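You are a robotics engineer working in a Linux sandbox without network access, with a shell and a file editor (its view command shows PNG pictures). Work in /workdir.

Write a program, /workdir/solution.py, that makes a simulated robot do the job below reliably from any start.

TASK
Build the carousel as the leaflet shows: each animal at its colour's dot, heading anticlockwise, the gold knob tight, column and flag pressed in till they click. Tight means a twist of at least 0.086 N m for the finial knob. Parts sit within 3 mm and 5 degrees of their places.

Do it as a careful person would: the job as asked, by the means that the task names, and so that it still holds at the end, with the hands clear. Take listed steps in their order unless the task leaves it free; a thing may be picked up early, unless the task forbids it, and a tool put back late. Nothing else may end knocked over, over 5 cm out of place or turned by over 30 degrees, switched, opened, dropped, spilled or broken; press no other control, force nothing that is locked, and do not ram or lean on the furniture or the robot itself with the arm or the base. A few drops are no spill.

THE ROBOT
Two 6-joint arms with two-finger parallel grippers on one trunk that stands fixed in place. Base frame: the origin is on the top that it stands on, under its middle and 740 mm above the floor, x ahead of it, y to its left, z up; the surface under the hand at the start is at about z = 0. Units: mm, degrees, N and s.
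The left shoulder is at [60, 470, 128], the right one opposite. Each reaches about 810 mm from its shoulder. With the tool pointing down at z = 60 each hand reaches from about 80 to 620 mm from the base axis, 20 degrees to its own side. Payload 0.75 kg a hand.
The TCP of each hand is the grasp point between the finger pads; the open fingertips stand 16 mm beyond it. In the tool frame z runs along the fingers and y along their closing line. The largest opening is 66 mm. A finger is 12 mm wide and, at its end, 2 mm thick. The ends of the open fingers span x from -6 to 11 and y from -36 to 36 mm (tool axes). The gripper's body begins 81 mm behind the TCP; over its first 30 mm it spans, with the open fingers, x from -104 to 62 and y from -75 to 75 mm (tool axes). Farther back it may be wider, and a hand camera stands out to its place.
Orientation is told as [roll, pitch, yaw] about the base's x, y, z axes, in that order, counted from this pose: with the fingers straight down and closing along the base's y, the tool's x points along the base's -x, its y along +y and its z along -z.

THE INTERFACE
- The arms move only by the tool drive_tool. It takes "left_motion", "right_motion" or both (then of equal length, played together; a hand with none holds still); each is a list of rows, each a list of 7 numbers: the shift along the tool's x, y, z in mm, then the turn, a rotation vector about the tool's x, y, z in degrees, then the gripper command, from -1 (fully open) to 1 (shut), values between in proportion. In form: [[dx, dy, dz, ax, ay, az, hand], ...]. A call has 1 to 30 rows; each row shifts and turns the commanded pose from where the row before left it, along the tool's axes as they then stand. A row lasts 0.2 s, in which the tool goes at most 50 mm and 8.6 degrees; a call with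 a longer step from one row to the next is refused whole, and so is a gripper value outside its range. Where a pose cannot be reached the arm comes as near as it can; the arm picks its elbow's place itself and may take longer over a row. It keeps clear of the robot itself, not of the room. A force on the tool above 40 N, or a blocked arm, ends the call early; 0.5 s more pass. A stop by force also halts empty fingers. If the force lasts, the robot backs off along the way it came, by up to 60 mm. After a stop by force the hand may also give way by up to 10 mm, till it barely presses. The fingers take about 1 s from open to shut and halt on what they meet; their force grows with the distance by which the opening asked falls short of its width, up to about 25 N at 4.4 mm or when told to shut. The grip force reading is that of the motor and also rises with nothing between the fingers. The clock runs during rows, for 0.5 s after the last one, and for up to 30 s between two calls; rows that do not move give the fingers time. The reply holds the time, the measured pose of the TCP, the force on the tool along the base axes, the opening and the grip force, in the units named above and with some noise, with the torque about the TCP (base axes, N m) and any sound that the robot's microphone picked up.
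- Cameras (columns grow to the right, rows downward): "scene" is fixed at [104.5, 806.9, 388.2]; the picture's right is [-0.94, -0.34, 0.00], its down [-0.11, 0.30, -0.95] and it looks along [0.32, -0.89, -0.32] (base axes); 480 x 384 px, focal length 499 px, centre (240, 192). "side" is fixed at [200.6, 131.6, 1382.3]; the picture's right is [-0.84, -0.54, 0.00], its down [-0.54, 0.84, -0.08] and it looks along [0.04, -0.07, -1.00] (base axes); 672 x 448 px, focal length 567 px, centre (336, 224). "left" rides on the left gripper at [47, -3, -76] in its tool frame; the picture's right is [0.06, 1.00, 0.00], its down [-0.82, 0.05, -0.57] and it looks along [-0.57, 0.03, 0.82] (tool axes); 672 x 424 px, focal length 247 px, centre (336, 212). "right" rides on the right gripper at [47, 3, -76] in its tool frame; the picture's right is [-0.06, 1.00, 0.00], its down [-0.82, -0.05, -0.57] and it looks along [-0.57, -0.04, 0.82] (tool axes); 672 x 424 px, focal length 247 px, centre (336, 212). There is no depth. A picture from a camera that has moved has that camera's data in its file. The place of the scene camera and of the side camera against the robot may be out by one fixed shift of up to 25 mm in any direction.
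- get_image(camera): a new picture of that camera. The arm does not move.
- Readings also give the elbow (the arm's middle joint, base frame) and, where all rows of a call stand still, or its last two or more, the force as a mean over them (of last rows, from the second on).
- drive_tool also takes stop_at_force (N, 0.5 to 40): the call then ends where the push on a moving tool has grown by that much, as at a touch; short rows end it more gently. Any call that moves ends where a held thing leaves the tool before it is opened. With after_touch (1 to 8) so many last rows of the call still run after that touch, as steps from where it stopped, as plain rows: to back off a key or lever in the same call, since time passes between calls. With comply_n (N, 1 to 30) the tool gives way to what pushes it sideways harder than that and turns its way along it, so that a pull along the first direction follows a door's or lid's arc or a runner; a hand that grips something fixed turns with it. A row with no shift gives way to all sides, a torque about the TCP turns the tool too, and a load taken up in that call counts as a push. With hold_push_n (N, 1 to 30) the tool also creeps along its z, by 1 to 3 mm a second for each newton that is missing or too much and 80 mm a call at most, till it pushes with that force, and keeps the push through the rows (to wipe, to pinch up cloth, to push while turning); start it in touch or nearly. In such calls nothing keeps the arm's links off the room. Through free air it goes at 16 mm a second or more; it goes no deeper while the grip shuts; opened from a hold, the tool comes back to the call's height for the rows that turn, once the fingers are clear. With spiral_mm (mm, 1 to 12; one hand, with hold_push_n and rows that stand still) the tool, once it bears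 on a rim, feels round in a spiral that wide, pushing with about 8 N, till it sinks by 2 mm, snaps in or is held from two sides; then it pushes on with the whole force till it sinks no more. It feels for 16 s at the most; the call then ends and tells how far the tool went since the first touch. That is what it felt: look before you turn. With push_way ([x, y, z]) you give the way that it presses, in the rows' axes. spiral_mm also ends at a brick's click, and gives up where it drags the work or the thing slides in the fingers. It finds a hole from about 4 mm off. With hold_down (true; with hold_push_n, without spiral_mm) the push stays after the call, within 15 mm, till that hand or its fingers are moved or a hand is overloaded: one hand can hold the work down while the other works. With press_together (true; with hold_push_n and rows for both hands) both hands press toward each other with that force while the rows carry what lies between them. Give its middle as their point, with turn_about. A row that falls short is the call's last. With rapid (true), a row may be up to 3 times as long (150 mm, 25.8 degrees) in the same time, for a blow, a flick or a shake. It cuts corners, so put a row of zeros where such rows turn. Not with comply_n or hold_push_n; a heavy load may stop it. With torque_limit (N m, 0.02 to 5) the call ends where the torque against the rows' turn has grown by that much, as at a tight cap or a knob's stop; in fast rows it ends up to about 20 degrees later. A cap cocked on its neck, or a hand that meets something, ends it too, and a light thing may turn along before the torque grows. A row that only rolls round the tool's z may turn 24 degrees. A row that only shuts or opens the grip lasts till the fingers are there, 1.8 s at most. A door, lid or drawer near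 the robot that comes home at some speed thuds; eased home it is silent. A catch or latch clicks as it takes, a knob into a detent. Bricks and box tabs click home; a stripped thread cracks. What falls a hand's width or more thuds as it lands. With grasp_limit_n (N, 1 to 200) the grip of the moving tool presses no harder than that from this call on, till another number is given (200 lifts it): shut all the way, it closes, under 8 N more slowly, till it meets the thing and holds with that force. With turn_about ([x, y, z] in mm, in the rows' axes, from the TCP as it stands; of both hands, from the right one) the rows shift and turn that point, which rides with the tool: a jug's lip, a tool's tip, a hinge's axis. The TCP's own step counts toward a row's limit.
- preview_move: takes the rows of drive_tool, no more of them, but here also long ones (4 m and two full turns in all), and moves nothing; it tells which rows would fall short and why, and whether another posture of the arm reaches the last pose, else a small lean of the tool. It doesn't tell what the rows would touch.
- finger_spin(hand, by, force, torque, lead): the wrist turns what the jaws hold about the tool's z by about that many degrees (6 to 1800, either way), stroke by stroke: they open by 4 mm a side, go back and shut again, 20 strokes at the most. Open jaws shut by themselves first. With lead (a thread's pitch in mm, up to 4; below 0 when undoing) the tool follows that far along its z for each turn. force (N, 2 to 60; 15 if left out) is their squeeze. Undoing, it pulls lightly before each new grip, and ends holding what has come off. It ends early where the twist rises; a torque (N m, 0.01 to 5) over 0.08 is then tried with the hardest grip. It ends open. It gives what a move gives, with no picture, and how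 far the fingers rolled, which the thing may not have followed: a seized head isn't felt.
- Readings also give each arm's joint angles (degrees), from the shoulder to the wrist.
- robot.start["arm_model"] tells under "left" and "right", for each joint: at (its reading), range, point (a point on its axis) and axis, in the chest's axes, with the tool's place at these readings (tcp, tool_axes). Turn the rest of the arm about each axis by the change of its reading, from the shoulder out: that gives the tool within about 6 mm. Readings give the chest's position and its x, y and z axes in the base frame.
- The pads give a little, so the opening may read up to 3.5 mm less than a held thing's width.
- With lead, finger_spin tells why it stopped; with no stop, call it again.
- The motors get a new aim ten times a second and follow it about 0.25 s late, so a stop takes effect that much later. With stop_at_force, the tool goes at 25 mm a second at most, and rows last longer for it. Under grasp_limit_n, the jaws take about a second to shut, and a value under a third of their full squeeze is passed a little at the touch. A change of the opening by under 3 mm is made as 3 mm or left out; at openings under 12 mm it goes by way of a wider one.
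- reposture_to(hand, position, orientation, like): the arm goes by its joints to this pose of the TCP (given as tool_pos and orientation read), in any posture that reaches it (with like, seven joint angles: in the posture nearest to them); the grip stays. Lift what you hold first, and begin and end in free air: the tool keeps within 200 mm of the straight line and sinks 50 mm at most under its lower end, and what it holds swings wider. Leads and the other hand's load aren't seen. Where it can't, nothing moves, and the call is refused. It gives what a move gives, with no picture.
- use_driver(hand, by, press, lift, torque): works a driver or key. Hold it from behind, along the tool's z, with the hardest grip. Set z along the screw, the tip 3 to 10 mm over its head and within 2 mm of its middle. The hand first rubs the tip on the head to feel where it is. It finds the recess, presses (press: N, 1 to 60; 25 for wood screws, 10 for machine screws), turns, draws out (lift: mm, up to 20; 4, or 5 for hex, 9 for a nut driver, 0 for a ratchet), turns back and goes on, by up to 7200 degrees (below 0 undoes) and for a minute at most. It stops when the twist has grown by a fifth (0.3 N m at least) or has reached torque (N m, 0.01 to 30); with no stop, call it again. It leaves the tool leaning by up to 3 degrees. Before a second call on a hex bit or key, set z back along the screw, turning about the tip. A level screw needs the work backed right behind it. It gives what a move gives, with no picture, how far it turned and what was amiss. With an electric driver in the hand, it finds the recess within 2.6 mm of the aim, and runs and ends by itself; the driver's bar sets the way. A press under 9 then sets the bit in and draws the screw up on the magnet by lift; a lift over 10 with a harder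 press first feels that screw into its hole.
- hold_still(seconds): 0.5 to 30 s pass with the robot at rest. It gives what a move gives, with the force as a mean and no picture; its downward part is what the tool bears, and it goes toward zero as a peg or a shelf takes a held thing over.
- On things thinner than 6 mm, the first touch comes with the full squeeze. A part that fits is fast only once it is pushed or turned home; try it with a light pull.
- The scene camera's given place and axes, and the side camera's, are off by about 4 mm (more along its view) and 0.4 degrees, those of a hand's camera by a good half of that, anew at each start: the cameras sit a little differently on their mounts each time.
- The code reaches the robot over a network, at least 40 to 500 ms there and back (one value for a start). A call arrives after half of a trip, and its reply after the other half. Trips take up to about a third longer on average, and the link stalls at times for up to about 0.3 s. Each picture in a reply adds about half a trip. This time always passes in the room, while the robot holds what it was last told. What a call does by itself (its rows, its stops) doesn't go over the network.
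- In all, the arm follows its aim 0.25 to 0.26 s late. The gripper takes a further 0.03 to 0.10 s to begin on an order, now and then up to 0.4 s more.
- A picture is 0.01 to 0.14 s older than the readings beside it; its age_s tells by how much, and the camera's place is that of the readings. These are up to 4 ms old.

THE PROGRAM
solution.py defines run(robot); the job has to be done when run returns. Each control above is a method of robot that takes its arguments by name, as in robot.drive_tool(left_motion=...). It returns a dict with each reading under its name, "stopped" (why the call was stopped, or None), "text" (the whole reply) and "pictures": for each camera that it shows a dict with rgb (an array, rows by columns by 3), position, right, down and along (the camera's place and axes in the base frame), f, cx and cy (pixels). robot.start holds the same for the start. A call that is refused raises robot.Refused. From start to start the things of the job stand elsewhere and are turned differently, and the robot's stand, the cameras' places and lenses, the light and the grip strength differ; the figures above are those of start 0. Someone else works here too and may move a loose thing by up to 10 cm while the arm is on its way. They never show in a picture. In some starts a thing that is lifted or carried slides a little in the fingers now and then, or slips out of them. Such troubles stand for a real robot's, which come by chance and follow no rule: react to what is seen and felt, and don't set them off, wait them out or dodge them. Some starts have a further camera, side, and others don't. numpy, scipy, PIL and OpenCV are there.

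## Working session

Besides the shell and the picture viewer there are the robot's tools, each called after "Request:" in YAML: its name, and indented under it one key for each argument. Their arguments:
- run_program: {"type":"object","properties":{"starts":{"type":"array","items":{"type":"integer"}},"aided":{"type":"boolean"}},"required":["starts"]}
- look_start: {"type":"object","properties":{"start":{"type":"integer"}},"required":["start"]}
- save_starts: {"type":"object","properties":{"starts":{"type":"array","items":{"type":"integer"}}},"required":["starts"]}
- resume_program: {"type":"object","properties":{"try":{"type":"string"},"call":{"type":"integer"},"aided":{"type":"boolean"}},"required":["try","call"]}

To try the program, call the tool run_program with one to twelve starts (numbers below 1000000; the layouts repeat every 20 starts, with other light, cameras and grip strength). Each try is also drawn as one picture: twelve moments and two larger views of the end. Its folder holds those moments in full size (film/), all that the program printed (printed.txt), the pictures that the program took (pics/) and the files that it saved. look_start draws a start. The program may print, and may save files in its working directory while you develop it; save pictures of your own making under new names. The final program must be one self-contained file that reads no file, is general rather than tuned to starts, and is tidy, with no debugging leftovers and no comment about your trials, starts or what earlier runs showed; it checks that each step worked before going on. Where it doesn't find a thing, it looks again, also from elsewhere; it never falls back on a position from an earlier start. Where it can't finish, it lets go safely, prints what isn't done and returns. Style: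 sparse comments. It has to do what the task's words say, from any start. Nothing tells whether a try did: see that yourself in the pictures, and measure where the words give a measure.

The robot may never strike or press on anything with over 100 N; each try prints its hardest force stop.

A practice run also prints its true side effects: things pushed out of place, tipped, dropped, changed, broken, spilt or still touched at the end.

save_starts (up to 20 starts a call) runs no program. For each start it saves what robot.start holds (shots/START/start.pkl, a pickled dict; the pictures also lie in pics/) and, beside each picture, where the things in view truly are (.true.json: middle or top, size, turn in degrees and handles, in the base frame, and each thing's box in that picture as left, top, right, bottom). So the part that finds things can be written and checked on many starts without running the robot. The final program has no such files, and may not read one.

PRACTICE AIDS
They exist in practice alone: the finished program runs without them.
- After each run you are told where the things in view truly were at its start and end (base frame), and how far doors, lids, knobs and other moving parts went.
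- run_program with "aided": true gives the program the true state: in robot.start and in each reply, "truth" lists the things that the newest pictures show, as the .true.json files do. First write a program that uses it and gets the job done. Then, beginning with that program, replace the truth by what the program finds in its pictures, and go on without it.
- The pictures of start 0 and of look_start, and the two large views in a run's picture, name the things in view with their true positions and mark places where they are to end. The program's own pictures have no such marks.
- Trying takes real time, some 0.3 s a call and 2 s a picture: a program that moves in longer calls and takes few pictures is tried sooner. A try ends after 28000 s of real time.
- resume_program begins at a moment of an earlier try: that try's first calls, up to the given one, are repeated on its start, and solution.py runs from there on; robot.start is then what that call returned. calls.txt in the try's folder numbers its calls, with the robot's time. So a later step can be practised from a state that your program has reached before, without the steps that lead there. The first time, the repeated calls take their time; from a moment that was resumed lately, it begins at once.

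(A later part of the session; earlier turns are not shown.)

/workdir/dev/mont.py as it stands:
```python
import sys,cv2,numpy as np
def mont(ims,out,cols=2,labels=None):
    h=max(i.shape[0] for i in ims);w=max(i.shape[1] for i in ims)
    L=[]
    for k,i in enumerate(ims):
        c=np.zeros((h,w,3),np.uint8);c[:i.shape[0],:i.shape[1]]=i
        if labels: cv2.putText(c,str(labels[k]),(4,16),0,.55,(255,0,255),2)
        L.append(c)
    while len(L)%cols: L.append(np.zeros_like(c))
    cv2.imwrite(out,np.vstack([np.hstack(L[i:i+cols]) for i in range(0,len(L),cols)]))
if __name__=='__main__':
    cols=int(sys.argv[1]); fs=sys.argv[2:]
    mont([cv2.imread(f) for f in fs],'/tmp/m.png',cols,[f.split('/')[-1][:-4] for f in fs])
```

View /tmp/m.png

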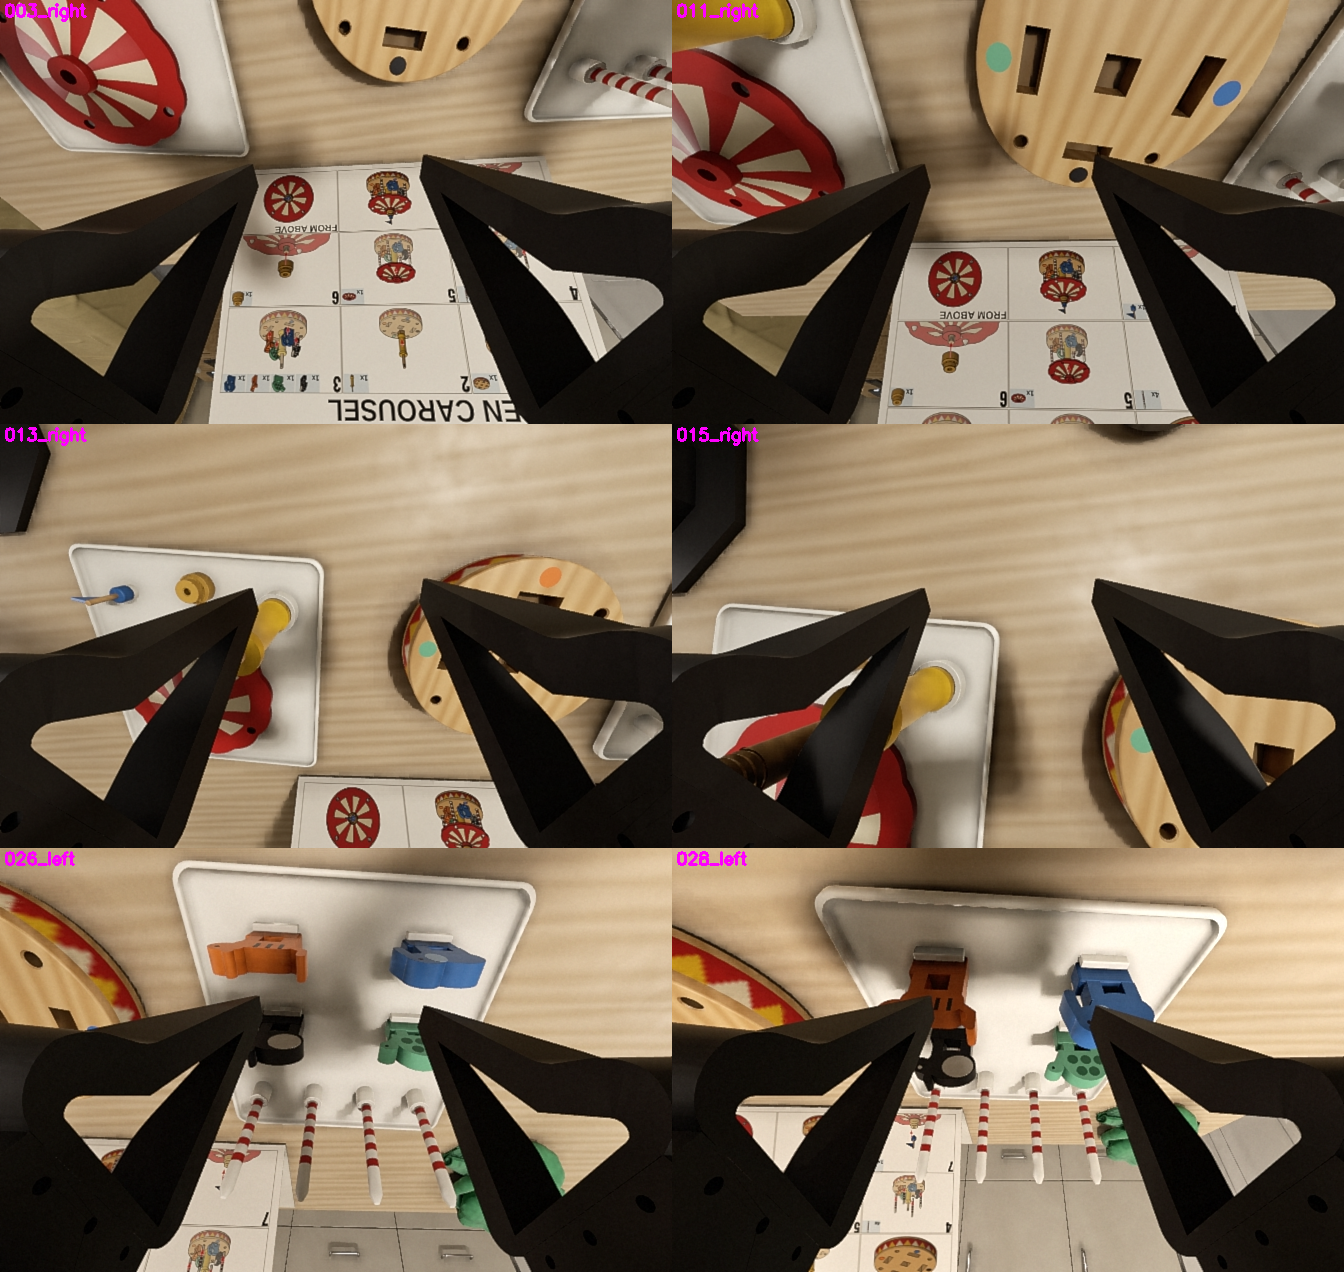

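```bash
cd /workdir; cat > dev/explore_base.py <<'E'
import numpy as np, pickle, time
from scipy.spatial.transform import Rotation as Rot
R0=np.diag([-1.,1,-1])
def ori(rpy): return Rot.from_euler('xyz',rpy,degrees=True).as_matrix()@R0
def rpy(R): return Rot.from_matrix(R@R0).as_euler('xyz',degrees=True)
def rv(v): return Rot.from_rotvec(v,degrees=True).as_matrix()
def tool(yaw,lean=0,toward=0):
    "lean: fingers point toward azimuth `toward`"
    a=np.radians(toward)
    return rv(lean*np.array([np.sin(a),-np.cos(a),0]))@ori([0,0,yaw])
SH={'left':np.array([60,470,128.]),'right':np.array([60,-470,128.])}
def reach(h,p,R): return np.linalg.norm(np.array(p)-200*R[:,2]-SH[h])
LOG=[]
class B:
    def __init__(s,robot):
        s.r=robot; s.last=robot.start
        s.cmd={h:s.pose(h) for h in('left','right')}
        s.g={'left':-1.,'right':-1.}
        s.rec('start',robot.start)
    def rec(s,tag,rep):
        if 'left_tool_pos' in rep: s.last=rep
        LOG.append(dict(tag=tag,rep=dict(rep),cmd=dict(s.cmd),last={k:v for k,v in s.last.items() if k!='pictures'}))
        return rep
    def pose(s,h): return np.array(s.last[h+'_tool_pos'],float),ori(s.last[h+'_orientation'])
    def rows(s,h,p,R,step=35,astep=7,tail=0):
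        p0,Ra=s.cmd[h]; p=np.array(p,float)
        rv=Rot.from_matrix(Ra.T@R).as_rotvec()
        n=int(max(1,np.ceil(np.linalg.norm(p-p0)/step),np.ceil(np.degrees(np.linalg.norm(rv))/astep)))
        out=[];Rc=Ra
        for i in range(n):
            out.append(list(Rc.T@(p-p0)/n)+list(np.degrees(rv)/n)+[s.g[h]])
            Rc=Rc@Rot.from_rotvec(rv/n).as_matrix()
        s.cmd[h]=(p,R)
        return out+[[0]*6+[s.g[h]]]*tail
    def go(s,h,p,o,tag='',step=35,tail=0,**k):
        R=ori(o) if len(np.shape(o))==1 else o
        if reach(h,p,R)>603: print('TOO FAR',tag,p,reach(h,p,R)); return
        rows=s.rows(h,p,R,step,tail=tail)
        for i in range(0,len(rows),30):
            rep=s.r.drive_tool(**{h+'_motion':[[float(x) for x in r] for r in rows[i:i+30]]},**k)
        s.rec('go '+tag,rep)
        s.show(h,tag,rep)
        if rep['stopped'] or 'out of reach' in rep['text']: s.cmd[h]=s.pose(h)
        return rep
    def show(s,h,tag,rep):
        p,R=s.cmd[h]
        q,Q=s.pose(h)
        ex=[l for l in rep['text'].split('\n') if not l.startswith(('left_','right_','chest','time','left joints','right joints'))]
        print(h[0],tag,'cmd',np.round(p,1),'err',np.round(q-p,1),np.round(np.degrees(Rot.from_matrix(Q@R.T).as_rotvec()),1),'F',rep[h+'_contact_force'],'op',rep[h+'_opening'],'t',rep['time'],rep['stopped'] or '',ex or '')
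    def grip(s,h,g,**k):
        s.g[h]=g
        rep=s.r.drive_tool(**{h+'_motion':[[0.]*6+[g]]*3},**k); s.rec('grip',rep); s.show(h,'grip',rep); return rep
    def img(s,c,tag=''):
        return s.rec('img '+tag,s.r.get_image(camera=c))
    def save(s): pickle.dump(LOG,open('log.pkl','wb'))
E
cat dev/explore_base.py > solution.py; cat >> solution.py <<'E'
def run(robot):
    b=B(robot)
    b.go('right',[250,-300,260],[0,0,0])
    # leaflet
    for p,yaw in (([510,150,230],0),([500,30,230],-15),([460,150,140],0),([460,40,140],-10)):
        b.go('left',p,ori([0,-40,yaw]),'leaf',tail=2); b.img('left','leaf')
    b.go('left',[350,150,230],[0,0,0])
    b.go('left',[250,330,260],[0,0,0])
    for p,yaw in (([500,-120,230],10),([460,-110,140],10)):
        b.go('right',p,ori([0,-40,yaw]),'leaf',tail=2); b.img('right','leaf')
    b.go('right',[350,-200,260],[0,0,0])
    b.go('right',[200,-330,260],[0,0,0])
    # plinth
    for p,o in (([230,60,170],[0,0,0]),([240,40,110],[0,0,0]),([260,40,90],[0,10,0]),([290,110,110],[0,0,-90]),([290,90,90],[0,10,-60]),([320,40,120],[0,25,0]),([200,60,110],[0,-20,-20])):
        b.go('left',p,o,'plinth',tail=2); b.img('left','plinth')
    for i in range(6):
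        b.go('left',b.cmd['left'][0]+[1,0,0],b.cmd['left'][1],'x')
    for i in range(6):
        b.go('left',b.cmd['left'][0]+[-1,0,0],b.cmd['left'][1],'x')
    for i in range(4):
        b.go('left',b.cmd['left'][0]+[0,0,-1],b.cmd['left'][1],'z')
    for i in range(4):
        b.go('left',b.cmd['left'][0]+[0,0,0],b.cmd['left'][1],'0',tail=4)
    b.go('left',[200,150,150],[0,0,0])
    for p,o in (([190,250,70],[0,-35,0]),([200,355,70],[0,-35,0]),([290,300,120],[0,-30,0]),([330,300,130],[0,-20,0])):
        b.go('left',p,o,'anim',tail=2); b.img('left','anim')
    b.go('left',[250,330,260],[0,0,0])
    b.go('right',[150,-300,150],[0,-20,0])
    for p,o in (([170,-200,90],[0,-35,0]),([185,-262,50],[0,-25,0]),([185,-345,50],[0,-25,0]),([200,-300,130],[0,0,0]),([280,-298,140],[0,0,0]),([354,-298,110],[0,25,0])):
        b.go('right',p,o,'tray',tail=2); b.img('right','tray')
    b.save()
E
```

```text
(no output)
```

Request:
run_program:
  starts: [0]
  aided: true

```text
start 0: the program ran to its end; ended at 109 s after 74 calls; force stops 0; side effects: none; picture: runs/003_start0/film.png
truly, at the start (base frame, mm): carousel plinth middle [298.0, 32.0, 20.0], turned 169.0 degrees; wooden elephant middle [254.0, 356.0, 37.0], turned -92.0 degrees; wooden tiger middle [249.0, 250.0, 37.0], turned -92.0 degrees; wooden turtle middle [319.0, 355.0, 33.0], turned -92.0 degrees; wooden tapir middle [314.0, 244.0, 36.0], turned -92.0 degrees; striped pole middle [405.0, 383.0, 63.0], turned 178.0 degrees; striped pole middle [403.0, 327.0, 63.0], turned 178.0 degrees; striped pole middle [400.0, 271.0, 63.0], turned 178.0 degrees; striped pole middle [398.0, 215.0, 63.0], turned 178.0 degrees; carousel canopy middle [354.0, -298.0, 24.0], turned -177.0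 degrees; centre column middle [251.0, -185.0, 82.0], turned -97.0 degrees; finial knob middle [223.0, -262.0, 16.0], turned 173.0 degrees; pennant flag middle [224.0, -347.0, 28.0], turned -97.0 degrees; carousel parts tray middle [332.0, 302.0, 13.0], turned -92.0 degrees; carousel parts tray middle [323.0, -274.0, 10.0], turned -97.0 degrees; carousel leaflet middle [595.0, 15.0, 133.0], turned -91.0 degrees
truly, at the end (base frame, mm): carousel plinth middle [298.0, 32.0, 20.0], turned 169.0 degrees; wooden elephant middle [254.0, 356.0, 37.0], turned -92.0 degrees; wooden tiger middle [249.0, 250.0, 37.0], turned -92.0 degrees; wooden turtle middle [319.0, 355.0, 33.0], turned -92.0 degrees; wooden tapir middle [314.0, 244.0, 36.0], turned -92.0 degrees; striped pole middle [405.0, 383.0, 63.0], turned 178.0 degrees; striped pole middle [403.0, 327.0, 63.0], turned 178.0 degrees; striped pole middle [400.0, 271.0, 63.0], turned 178.0 degrees; striped pole middle [398.0, 215.0, 63.0], turned 178.0 degrees; carousel canopy middle [354.0, -298.0, 24.0], turned -177.0 degrees; centre column middle [251.0, -185.0, 82.0], turned -97.0 degrees; finial knob middle [223.0, -262.0, 16.0], turned 173.0 degrees; pennant flag middle [224.0, -347.0, 28.0], turned -97.0 degrees; carousel parts tray middle [323.0, -274.0, 10.0], turned -97.0 degrees; carousel parts tray middle [332.0, 302.0, 13.0], turned -92.0 degrees; carousel leaflet middle [595.0, 15.0, 133.0], turned -91.0 degrees
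0.9] op 66.1 t 62.7  
l x cmd [201.  60. 110.] err [ 0.4 -0.5 -5.1] [ 0.7 -0.   0.2] F [0.9, -3.7, -0.7] op 66.1 t 63.9  
l x cmd [200.  60. 110.] err [ 1.  -0.7 -5. ] [ 0.7 -0.   0.2] F [1.2, -5.7, 0.3] op 66.1 t 65.0  
l z cmd [200.  60. 109.] err [ 0.5 -0.1 -4.7] [0.8 0.  0.2] F [0.6, -5.6, 0.3] op 66.1 t 66.1  
l z cmd [200.  60. 108.] err [ 0.5 -0.4 -3.9] [ 0.7 -0.   0.1] F [0.4, -4.3, 0.5] op 66.1 t 67.3  
l z cmd [200.  60. 107.] err [ 0.5 -0.6 -2.9] [ 0.5 -0.1  0.2] F [1.1, -4.8, 0.4] op 66.1 t 68.4  
l z cmd [200.  60. 106.] err [ 0.4 -0.4 -2. ] [ 0.6 -0.1  0.2] F [1.1, -3.0, 0.6] op 66.1 t 69.5  
l 0 cmd [200.  60. 106.] err [ 0.4 -0.2 -2.2] [ 0.6 -0.1  0.1] F [0.0, -2.4, 1.3] op 66.1 t 71.4  
l 0 cmd [200.  60. 106.] err [ 0.3 -0.1 -2.3] [ 0.6 -0.1  0.1] F [-0.7, -2.0, 0.5] op 66.1 t 73.4  
l 0 cmd [200.  60. 106.] err [ 0.6 -0.2 -2.1] [ 0.6 -0.1  0.1] F [-0.1, -2.3, 0.4] op 66.1 t 75.3  
l 0 cmd [200.  60. 106.] err [ 0.5 -0.2 -2.1] [ 0.6 -0.1  0.1] F [-0.1, -1.8, 0.5] op 66.1 t 77.2  
l  cmd [200. 150. 150.] err [ 0.5 -4.  -4.7] [ 0.3 -0.3  0. ] F [2.3, -4.3, 0.9] op 66.1 t 79.2  
l anim cmd [190. 250.  70.] err [-0.1 -4.  -1.8] [ 0.1 -0.5  0.2] F [0.9, -4.8, -0.1] op 66.1 t 81.5  
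l anim cmd [200. 355.  70.] err [-1.3 -4.6 -2.2] [-0.7 -0.6  0. ] F [1.0, -5.1, 0.0] op 66.1 t 84.1  
l anim cmd [290. 300. 120.] err [-1.6  2.8  1.2] [-0.5 -0.3  0.1] F [-3.2, 2.2, -1.4] op 66.1 t 86.8  
l anim cmd [330. 300. 130.] err [-1.6  2.   1.8] [-0.5 -0.3  0. ] F [-3.6, 2.7, -2.3] op 66.1 t 89.1  
l  cmd [250. 330. 260.] err [ 1.6  0.3 -7. ] [0.3 0.5 0.3] F [-0.1, 0.1, -2.5] op 66.1 t 91.7  
r  cmd [ 150. -300.  150.] err [-1.2 -1.6  8. ] [ 1.5 -0.2 -0.5] F [0.5, 0.7, 2.6] op 66.1 t 93.4  
r tray cmd [ 170. -200.   90.] err [ 0.2 -3.2  4. ] [ 0.2 -0.4 -0.2] F [1.1, -5.0, 1.2] op 66.1 t 95.5  
r tray cmd [ 185. -262.   50.] err [1.7 2.9 1.3] [-0.1 -0.5 -0.1] F [-0.9, 5.8, -1.4] op 66.1 t 98.1  
r tray cmd [ 185. -345.   50.] err [ 1.5 17.6  0.8] [ 0.5 -0.5  0. ] F [0.7, 4.6, -1.6] op 66.1 t 100.2  ["right hand out of reach, approached as far as the arm can: row 3 (row 3: the arm would meet the robot's body; short by 14.0 mm and 0.0 degrees)"]
r tray cmd [ 200. -300.  130.] err [-2.2 -4.7 -0.1] [ 0.3 -0.2 -0.1] F [-3.1, -2.9, -2.5] op 66.1 t 102.8  
r tray cmd [ 280. -298.  140.] err [-3.  -3.9  0.2] [ 0.3 -0.1 -0.1] F [-3.5, -1.7, -1.1] op 66.1 t 105.3  
r tray cmd [ 354. -298.  110.] err [-3.3 -2.6 -1. ] [0.1 0.3 0.1] F [-5.4, -2.0, -1.5] op 66.1 t 108.0
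```

```bash
cd /workdir/runs/003_start0; head -27 printed.txt | cut -c1-150; ls pics/*.png | xargs -n1 basename | tr '\n' ' '; python3 - <<'E'
import cv2,glob,sys
sys.path.insert(0,'/workdir/dev')
from mont import mont
fs=sorted(f for f in glob.glob('pics/*.png') if '000_' not in f)
mont([cv2.rotate(cv2.imread(f),cv2.ROTATE_180) for f in fs[:6]],'/tmp/m.png',2)
mont([cv2.imread(f) for f in fs[6:13]],'/tmp/m2.png',2)
mont([cv2.rotate(cv2.imread(f),cv2.ROTATE_180) for f in fs[13:]],'/tmp/m3.png',2)
E
```

```text
r  cmd [ 250. -300.  260.] err [2.9 2.2 2. ] [ 0.3 -0.3  0.3] F [4.2, 4.2, 2.7] op 66.1 t 2.1  
l leaf cmd [510. 150. 230.] err [-5.1  1.7  2.8] [-0.1  0.7 -0.1] F [-4.2, 3.2, -0.1] op 66.1 t 4.6  
l leaf cmd [500.  30. 230.] err [ 0.7  5.7 -0.6] [-0.2 -0.   0.3] F [-5.8, 6.9, -3.4] op 66.1 t 7.4  
l leaf cmd [460. 150. 140.] err [ -2.    1.3 -11.1] [0.9 1.2 0.3] F [4.0, -6.7, 0.4] op 66.1 t 10.2  
l leaf cmd [460.  40. 140.] err [-0.7  4.3  0. ] [-0.2 -0.2  0.3] F [-4.7, 6.4, -1.9] op 66.1 t 12.9  
l  cmd [350. 150. 230.] err [  0.9  -1.2 -11.6] [1.  0.6 0.2] F [0.1, -0.2, -2.5] op 66.1 t 15.7  
l  cmd [250. 330. 260.] err [ 1.7 -2.1 -1.1] [-0.5 -0.2  0.2] F [2.7, -3.4, 2.0] op 66.1 t 17.8  
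r leaf cmd [ 500. -120.  230.] err [-4.3 -3.6  3.3] [ 0.1  0.5 -0.2] F [-6.1, -5.6, -3.1] op 66.1 t 20.9  
r leaf cmd [ 460. -110.  140.] err [ 0.1 -1.1  5.9] [ 0.5  0.1 -0.4] F [1.2, 1.5, 1.1] op 66.1 t 23.5  
r  cmd [ 350. -200.  260.] err [  2.7   3.6 -11. ] [-0.9  1.   0.4] F [0.3, -0.4, -3.3] op 66.1 t 26.3  
r  cmd [ 200. -330.  260.] err [4.6 0.5 1.1] [ 0.5 -0.2 -0.1] F [3.9, 2.5, 1.9] op 66.1 t 28.4  
l plinth cmd [230.  60. 170.] err [-0.5  3.5  2. ] [-0.1 -0.1  0.1] F [-1.1, 6.0, -1.5] op 66.1 t 31.6  
l plinth cmd [240.  40. 110.] err [-1.1 -0.3  7.3] [-0.7 -0.4  0.1] F [1.2, -1.6, 1.6] op 66.1 t 33.9  
l plinth cmd [260.  40.  90.] err [-0.4  0.7  2.4] [-0.2 -0.7 -0.1] F [-4.8, 6.4, -1.8] op 66.1 t 36.2  
l plinth cmd [290. 110. 110.] err [ 0.2 -0.4 -7.2] [1.1 0.8 0.4] F [3.8, -6.6, 0.4] op 66.1 t 40.8  
l plinth cmd [290.  90.  90.] err [1.2 1.3 1.6] [-0.2 -0.1 -0.3] F [-3.5, 6.5, -1.2] op 66.1 t 43.7  
l plinth cmd [320.  40. 120.] err [-0.1  0.7  3.3] [ 0.1 -0.2 -0.2] F [-6.5, 9.5, -2.1] op 66.1 t 47.4  
l plinth cmd [200.  60. 110.] err [ 1.6 -0.5 -6. ] [1.1 0.1 0.3] F [1.6, -6.7, 0.5] op 66.1 t 50.9  
l x cmd [201.  60. 110.] err [ 0.4 -0.2 -6. ] [1.1 0.  0.3] F [1.6, -4.9, 0.7] op 66.1 t 52.6  
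l x cmd [202.  60. 110.] err [-0.6 -0.2 -6. ] [1.1 0.  0.2] F [0.8, -3.3, -0.6] op 66.1 t 53.7  
l x cmd [203.  60. 110.] err [-0.9 -0.5 -5.8] [0.9 0.1 0.2] F [0.6, -3.2, -0.3] op 66.1 t 54.7  
l x cmd [204.  60. 110.] err [-2.  -0.3 -5.8] [ 0.9 -0.   0.3] F [1.0, -3.5, 0.2] op 66.1 t 55.8  
l x cmd [205.  60. 110.] err [-0.8  0.5 -5.6] [ 0.9 -0.   0.3] F [0.8, -1.6, 0.2] op 66.1 t 56.9  
l x cmd [206.  60. 110.] err [-0.5  0.6 -5.6] [ 1.  -0.   0.3] F [0.0, -1.6, -0.7] op 66.1 t 58.0  
l x cmd [205.  60. 110.] err [ 0.6  0.5 -5.5] [ 0.9 -0.   0.3] F [0.5, -1.7, 0.4] op 66.1 t 59.1  
l x cmd [204.  60. 110.] err [ 0.6  0.2 -5.4] [ 0.9 -0.   0.2] F [-0.3, -1.3, 0.1] op 66.1 t 60.2  
l x cmd [203.  60. 110.] err [ 1.5  0.2 -5.3] [ 0.9 -0.   0.2] F [0.8, -2.3, -0.4] op 66.1 t 61.4  
000_left.png 000_right.png 000_scene.png 000_side.png 003_left.png 006_left.png 009_left.png 011_left.png 017_right.png 019_right.png 025_left.png 027_left.png 029_left.png 032_left.png 034_left.png 037_left.png 039_left.png 068_left.png 070_left.png 073_left.png 075_left.png 080_right.png 082_right.png 085_right.png 087_right.png 090_right.png 092_right.png 
```

View /tmp/m.png

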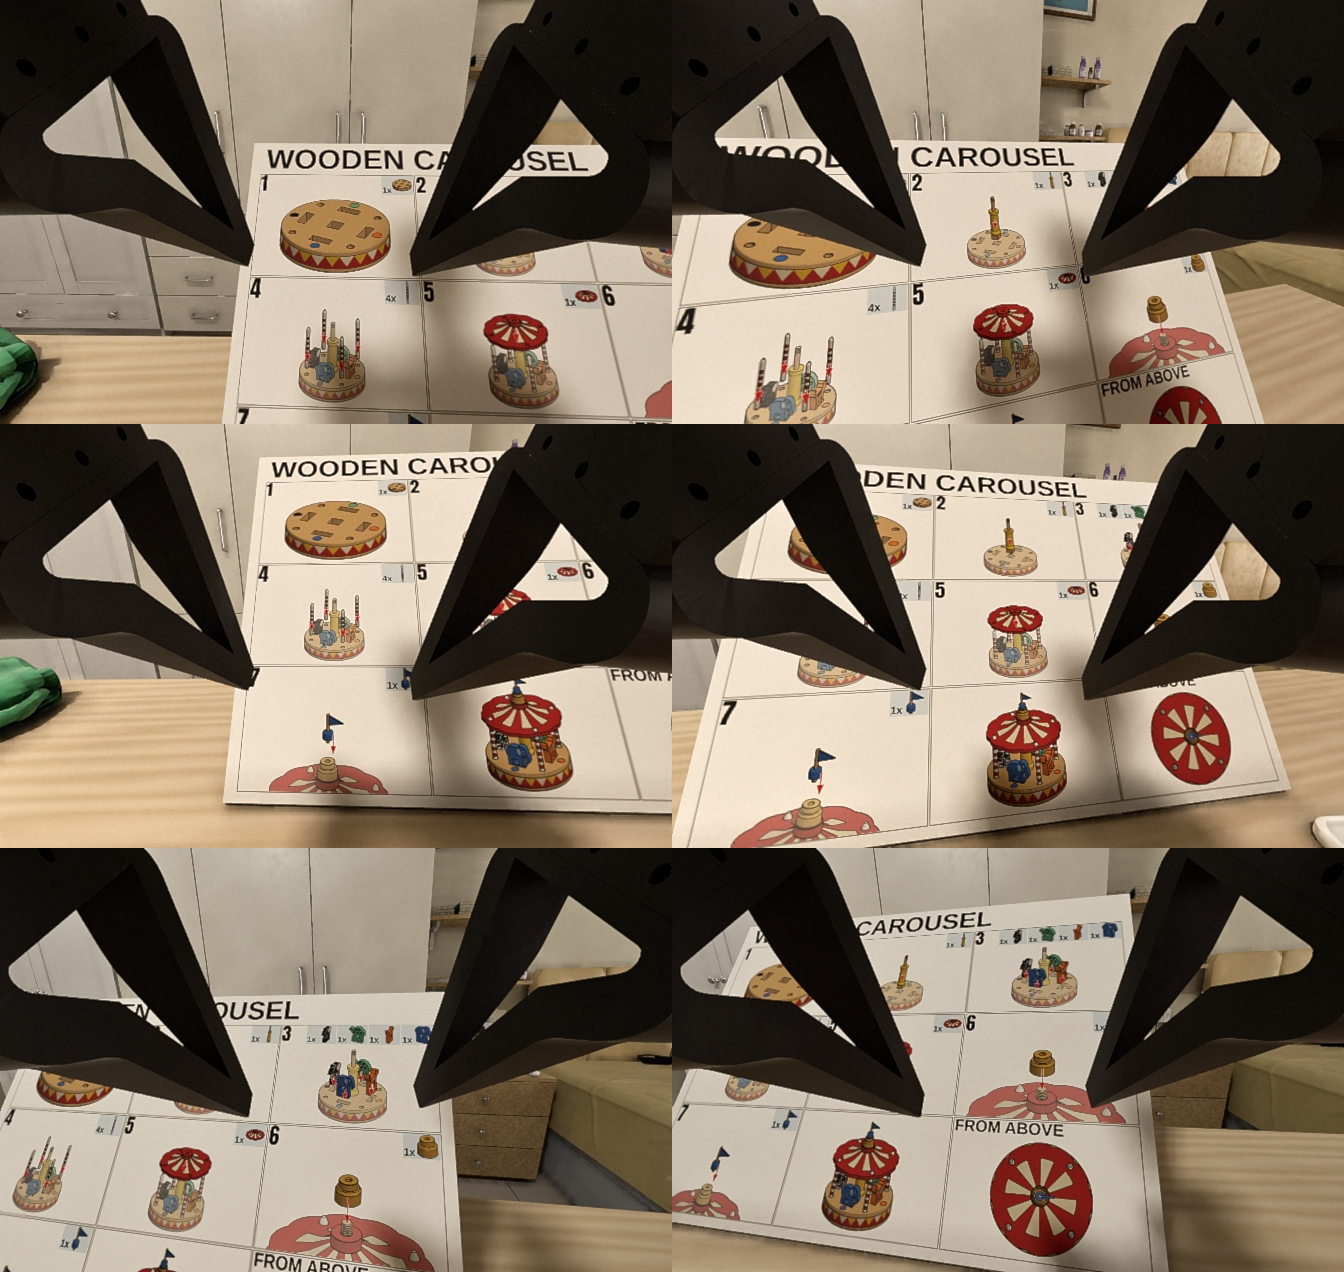

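View /tmp/m2.png

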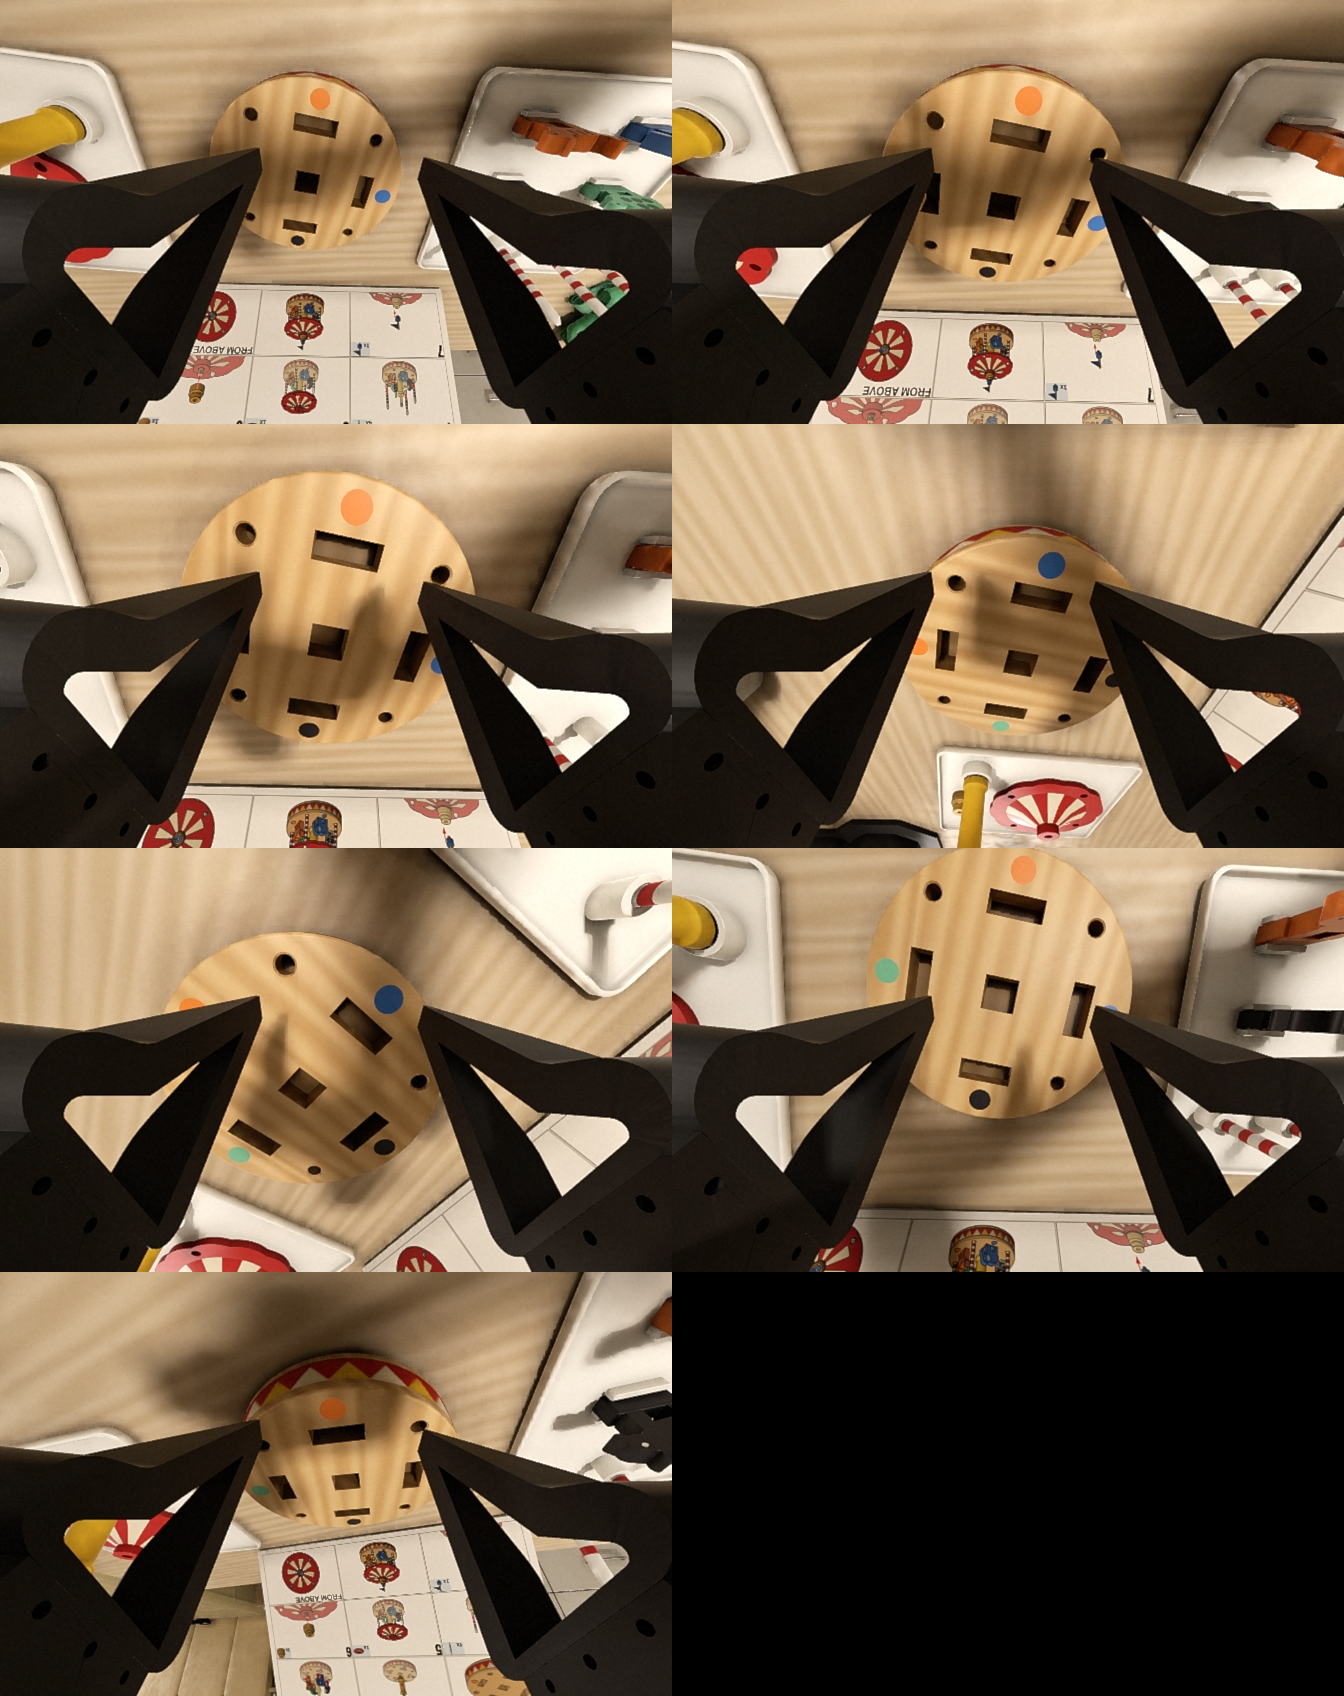

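View /tmp/m3.png

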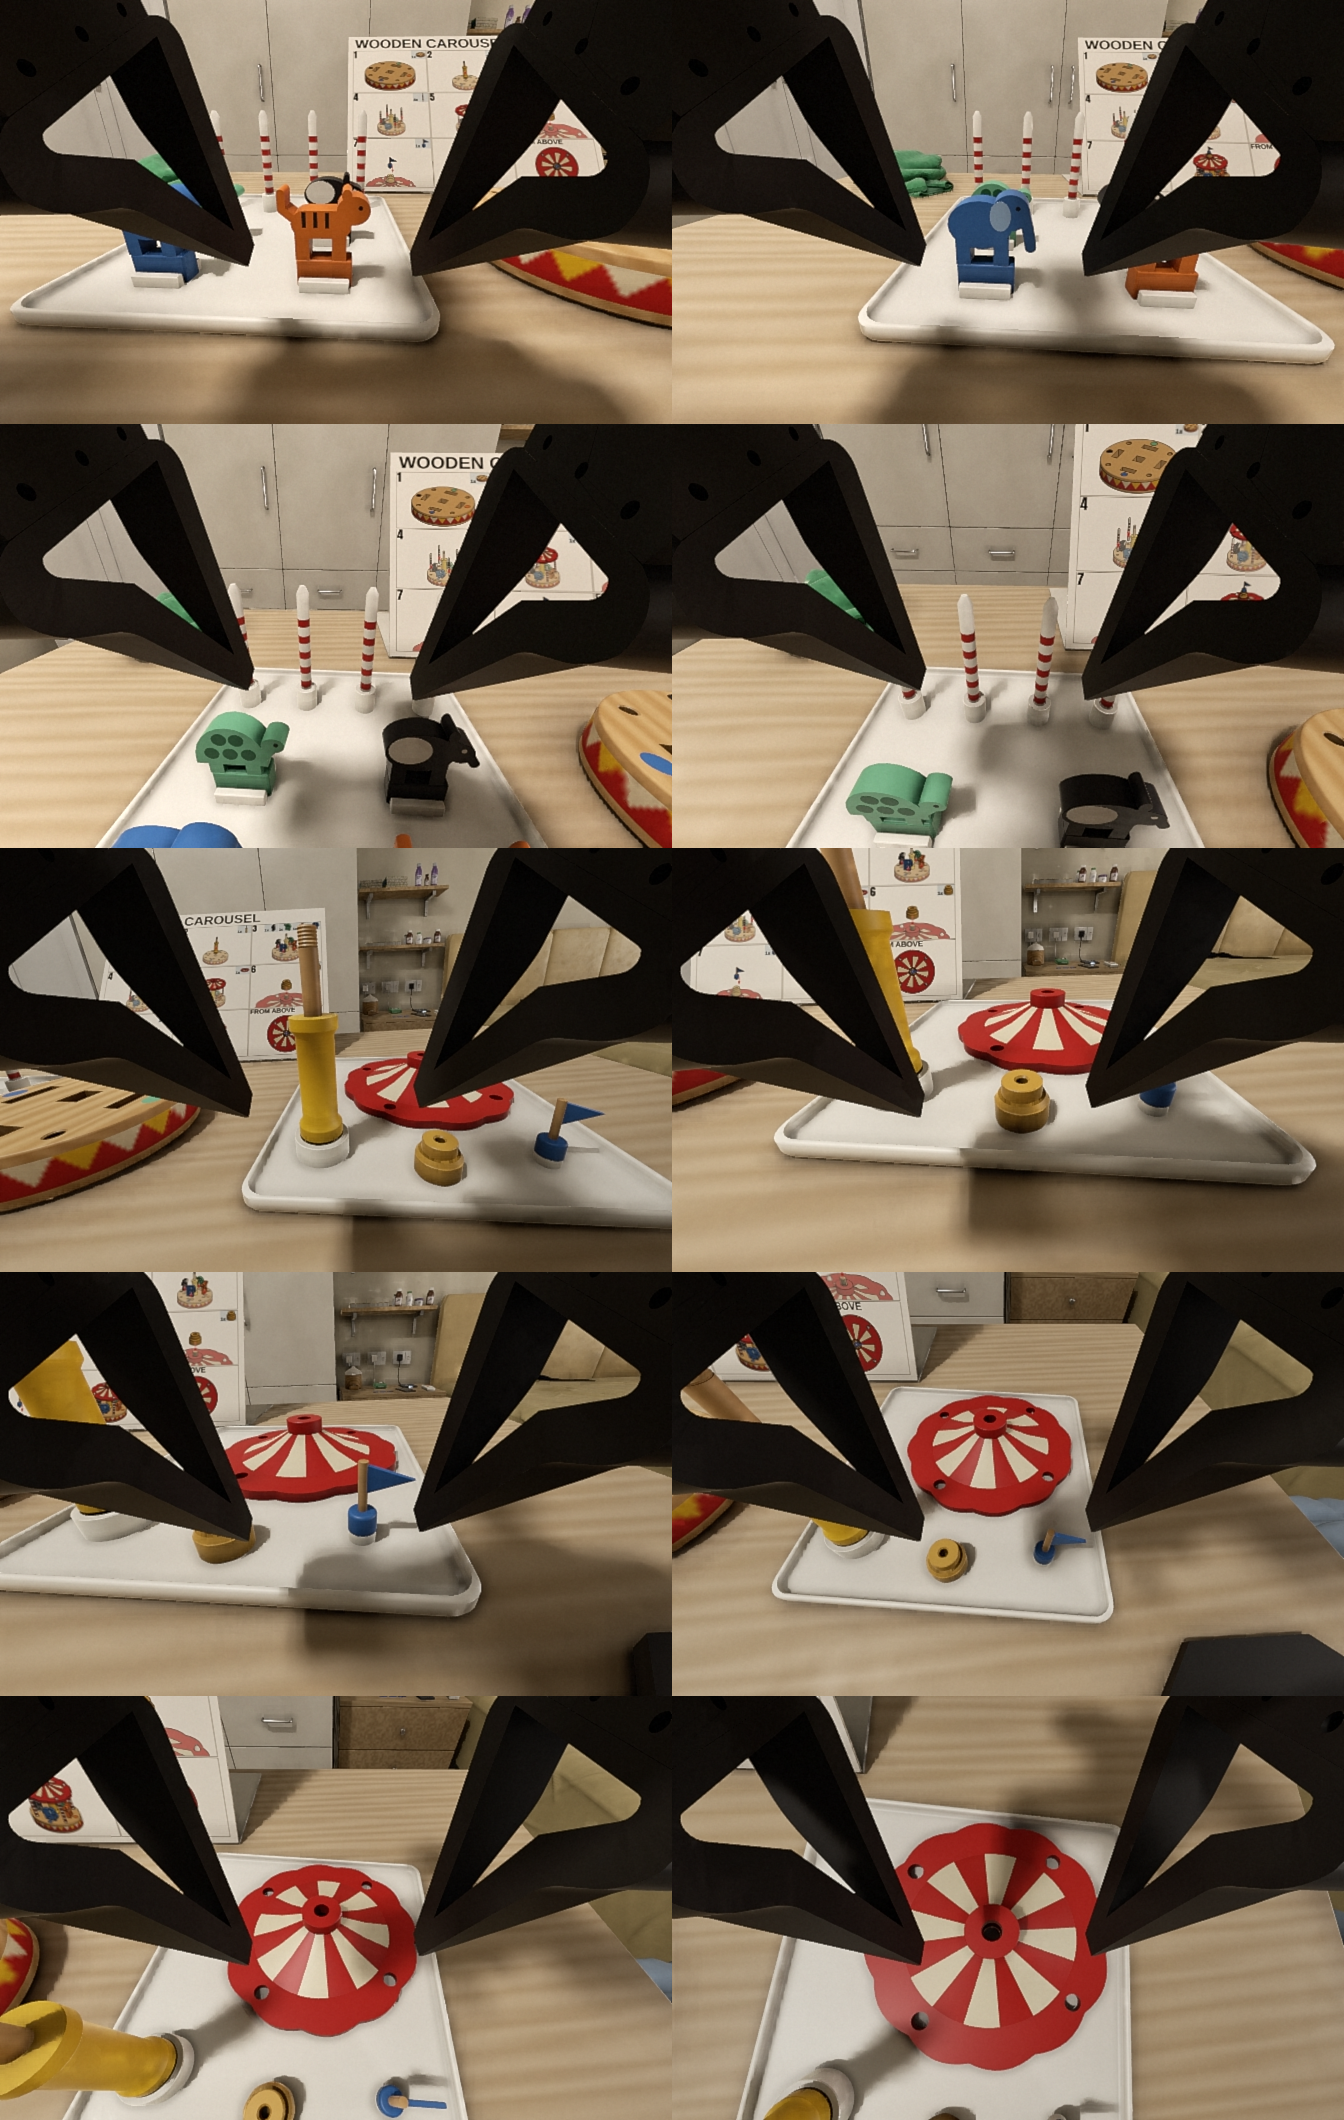

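```bash
cd /workdir
cat > dev/zoom.py <<'E'
import sys,cv2,numpy as np
def zoom(f,x0,y0,x1,y1,k,rot=False,gamma=1.0):
    im=cv2.imread(f) if isinstance(f,str) else f
    if gamma!=1: im=(255*(im/255.)**gamma).astype(np.uint8)
    c=cv2.resize(im[y0:y1,x0:x1],None,fx=k,fy=k,interpolation=cv2.INTER_CUBIC)
    for x in range((x0//20+1)*20,x1,20):
        X=int((x-x0+.5)*k); cv2.line(c,(X,0),(X,6),(255,0,255),1); cv2.putText(c,str(x),(X-12,18),0,.38,(255,0,255),1)
    for y in range((y0//20+1)*20,y1,20):
        Y=int((y-y0+.5)*k); cv2.line(c,(0,Y),(6,Y),(255,0,255),1); cv2.putText(c,str(y),(8,Y+4),0,.38,(255,0,255),1)
    return c
if __name__=='__main__':
    cv2.imwrite('/tmp/z.png',zoom(sys.argv[1],*map(int,sys.argv[2:7])))
E
cat > dev/pl1.py <<'E'
import pickle,cv2,numpy as np
L=pickle.load(open('runs/003_start0/log.pkl','rb'))
P=[l['rep']['pictures']['left'] for l in L if l['tag']=='img plinth']
out=[]
for p in (P[2],P[5]):
    k=4;n=200*k
    a=np.radians(169)
    u,v=np.meshgrid((np.arange(n)-n/2)/k,-(np.arange(n)-n/2)/k)
    X=np.stack([298+u*np.cos(a)-v*np.sin(a),32+u*np.sin(a)+v*np.cos(a),40+0*u],-1)-p['position']
    z=X@p['along']
    im=cv2.remap(p['rgb'],(X@p['right']/z*p['f']+p['cx']-.5).astype('f'),(X@p['down']/z*p['f']+p['cy']-.5).astype('f'),cv2.INTER_CUBIC)
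    for i in range(0,n,10*k): im[i,::6]=255;im[::6,i]=255
    out.append(im)
cv2.imwrite('/tmp/z.png',np.hstack(out)[...,::-1])
E
python3 dev/pl1.py
```

```text
(no output)
```

View /tmp/z.png

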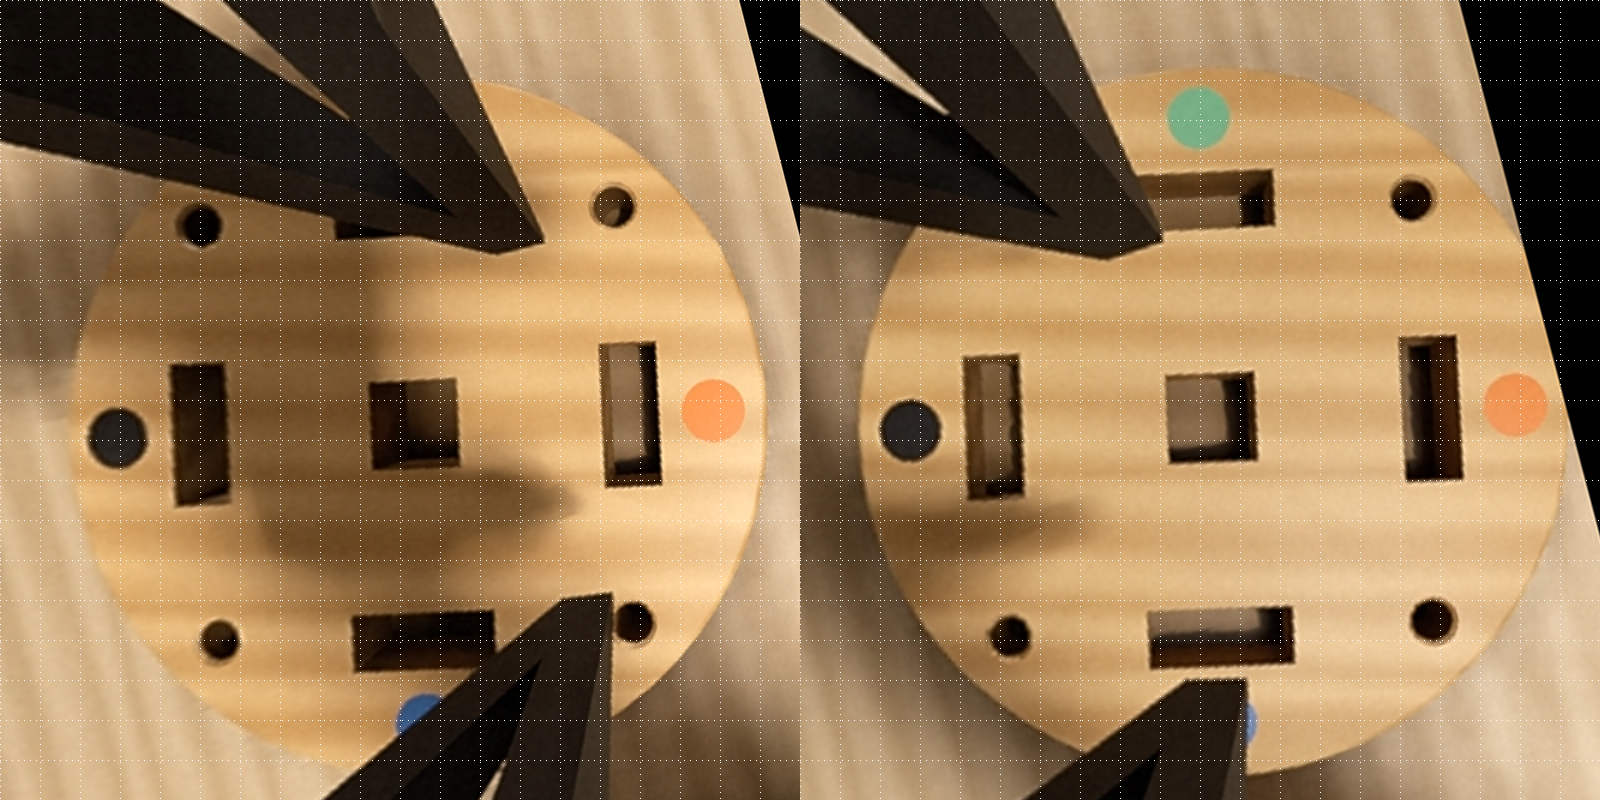

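```bash
cd /workdir; cat dev/explore_base.py > solution.py; cat >> solution.py <<'E'
def run(robot):
    import io,contextlib
    b=B(robot)
    rng=np.random.default_rng(1)
    c=np.array([298,32,40.])
    buf=io.StringIO()
    with contextlib.redirect_stdout(buf):
        b.go('right',[250,-320,280],[0,0,0])
        sc=robot.start['pictures']['scene']
        P=sc['position']+560*sc['along']
        r,d,a=sc['right'],sc['down'],sc['along']
        def on(R): 
            U,_,V=np.linalg.svd(R); return U@V
        Ra=on(np.c_[r,-a,d]);Rb=on(np.c_[a,r,d])
        Rb=Ra@rv([0,0,90])
        b.go('left',[P[0],P[1],280],[0,0,0])
        for R,g in ((Ra,-1),(Rb,-1),(Rb,0.4)):
            b.g['left']=g
            b.go('left',P+70*d*0+[0,0,0]-60*a,R,'shape',tail=4); b.img('scene','shape')
        b.g['left']=-1
        b.go('left',[250,330,280],[0,0,0])
        for h,sg in (('left',1),('right',-1)):
            n=0
            while n<22:
                yaw=-sg*rng.uniform(-40,120); pit=rng.uniform(-25,30)
                R=ori([0,0,yaw])@rv([0,pit,0])@rv([rng.uniform(-12,12),0,0])
                view=R@np.array([-0.47,0,0.88])
                cam=c+rng.uniform(-15,15,3)*[1,1,0]-view*rng.uniform(150,260)
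                p=cam-R@np.array([47,0,-76])
                if p[2]<(125 if h=='left' else 150) or reach(h,p,R)>595 or p[0]<170 or p[0]>380 or p[1]<-60: continue
                if cam[2]<170: continue
                b.go(h,p,R,'cal',tail=2); b.img(h,'cal'); n+=1
            b.go(h,[250,sg*100,240],tool(0,20,-sg*60))
            b.go(h,[250,sg*330,280],[0,0,0])
    open('out.txt','w').write(buf.getvalue())
    b.save()
E
```

```text
(no output)
```

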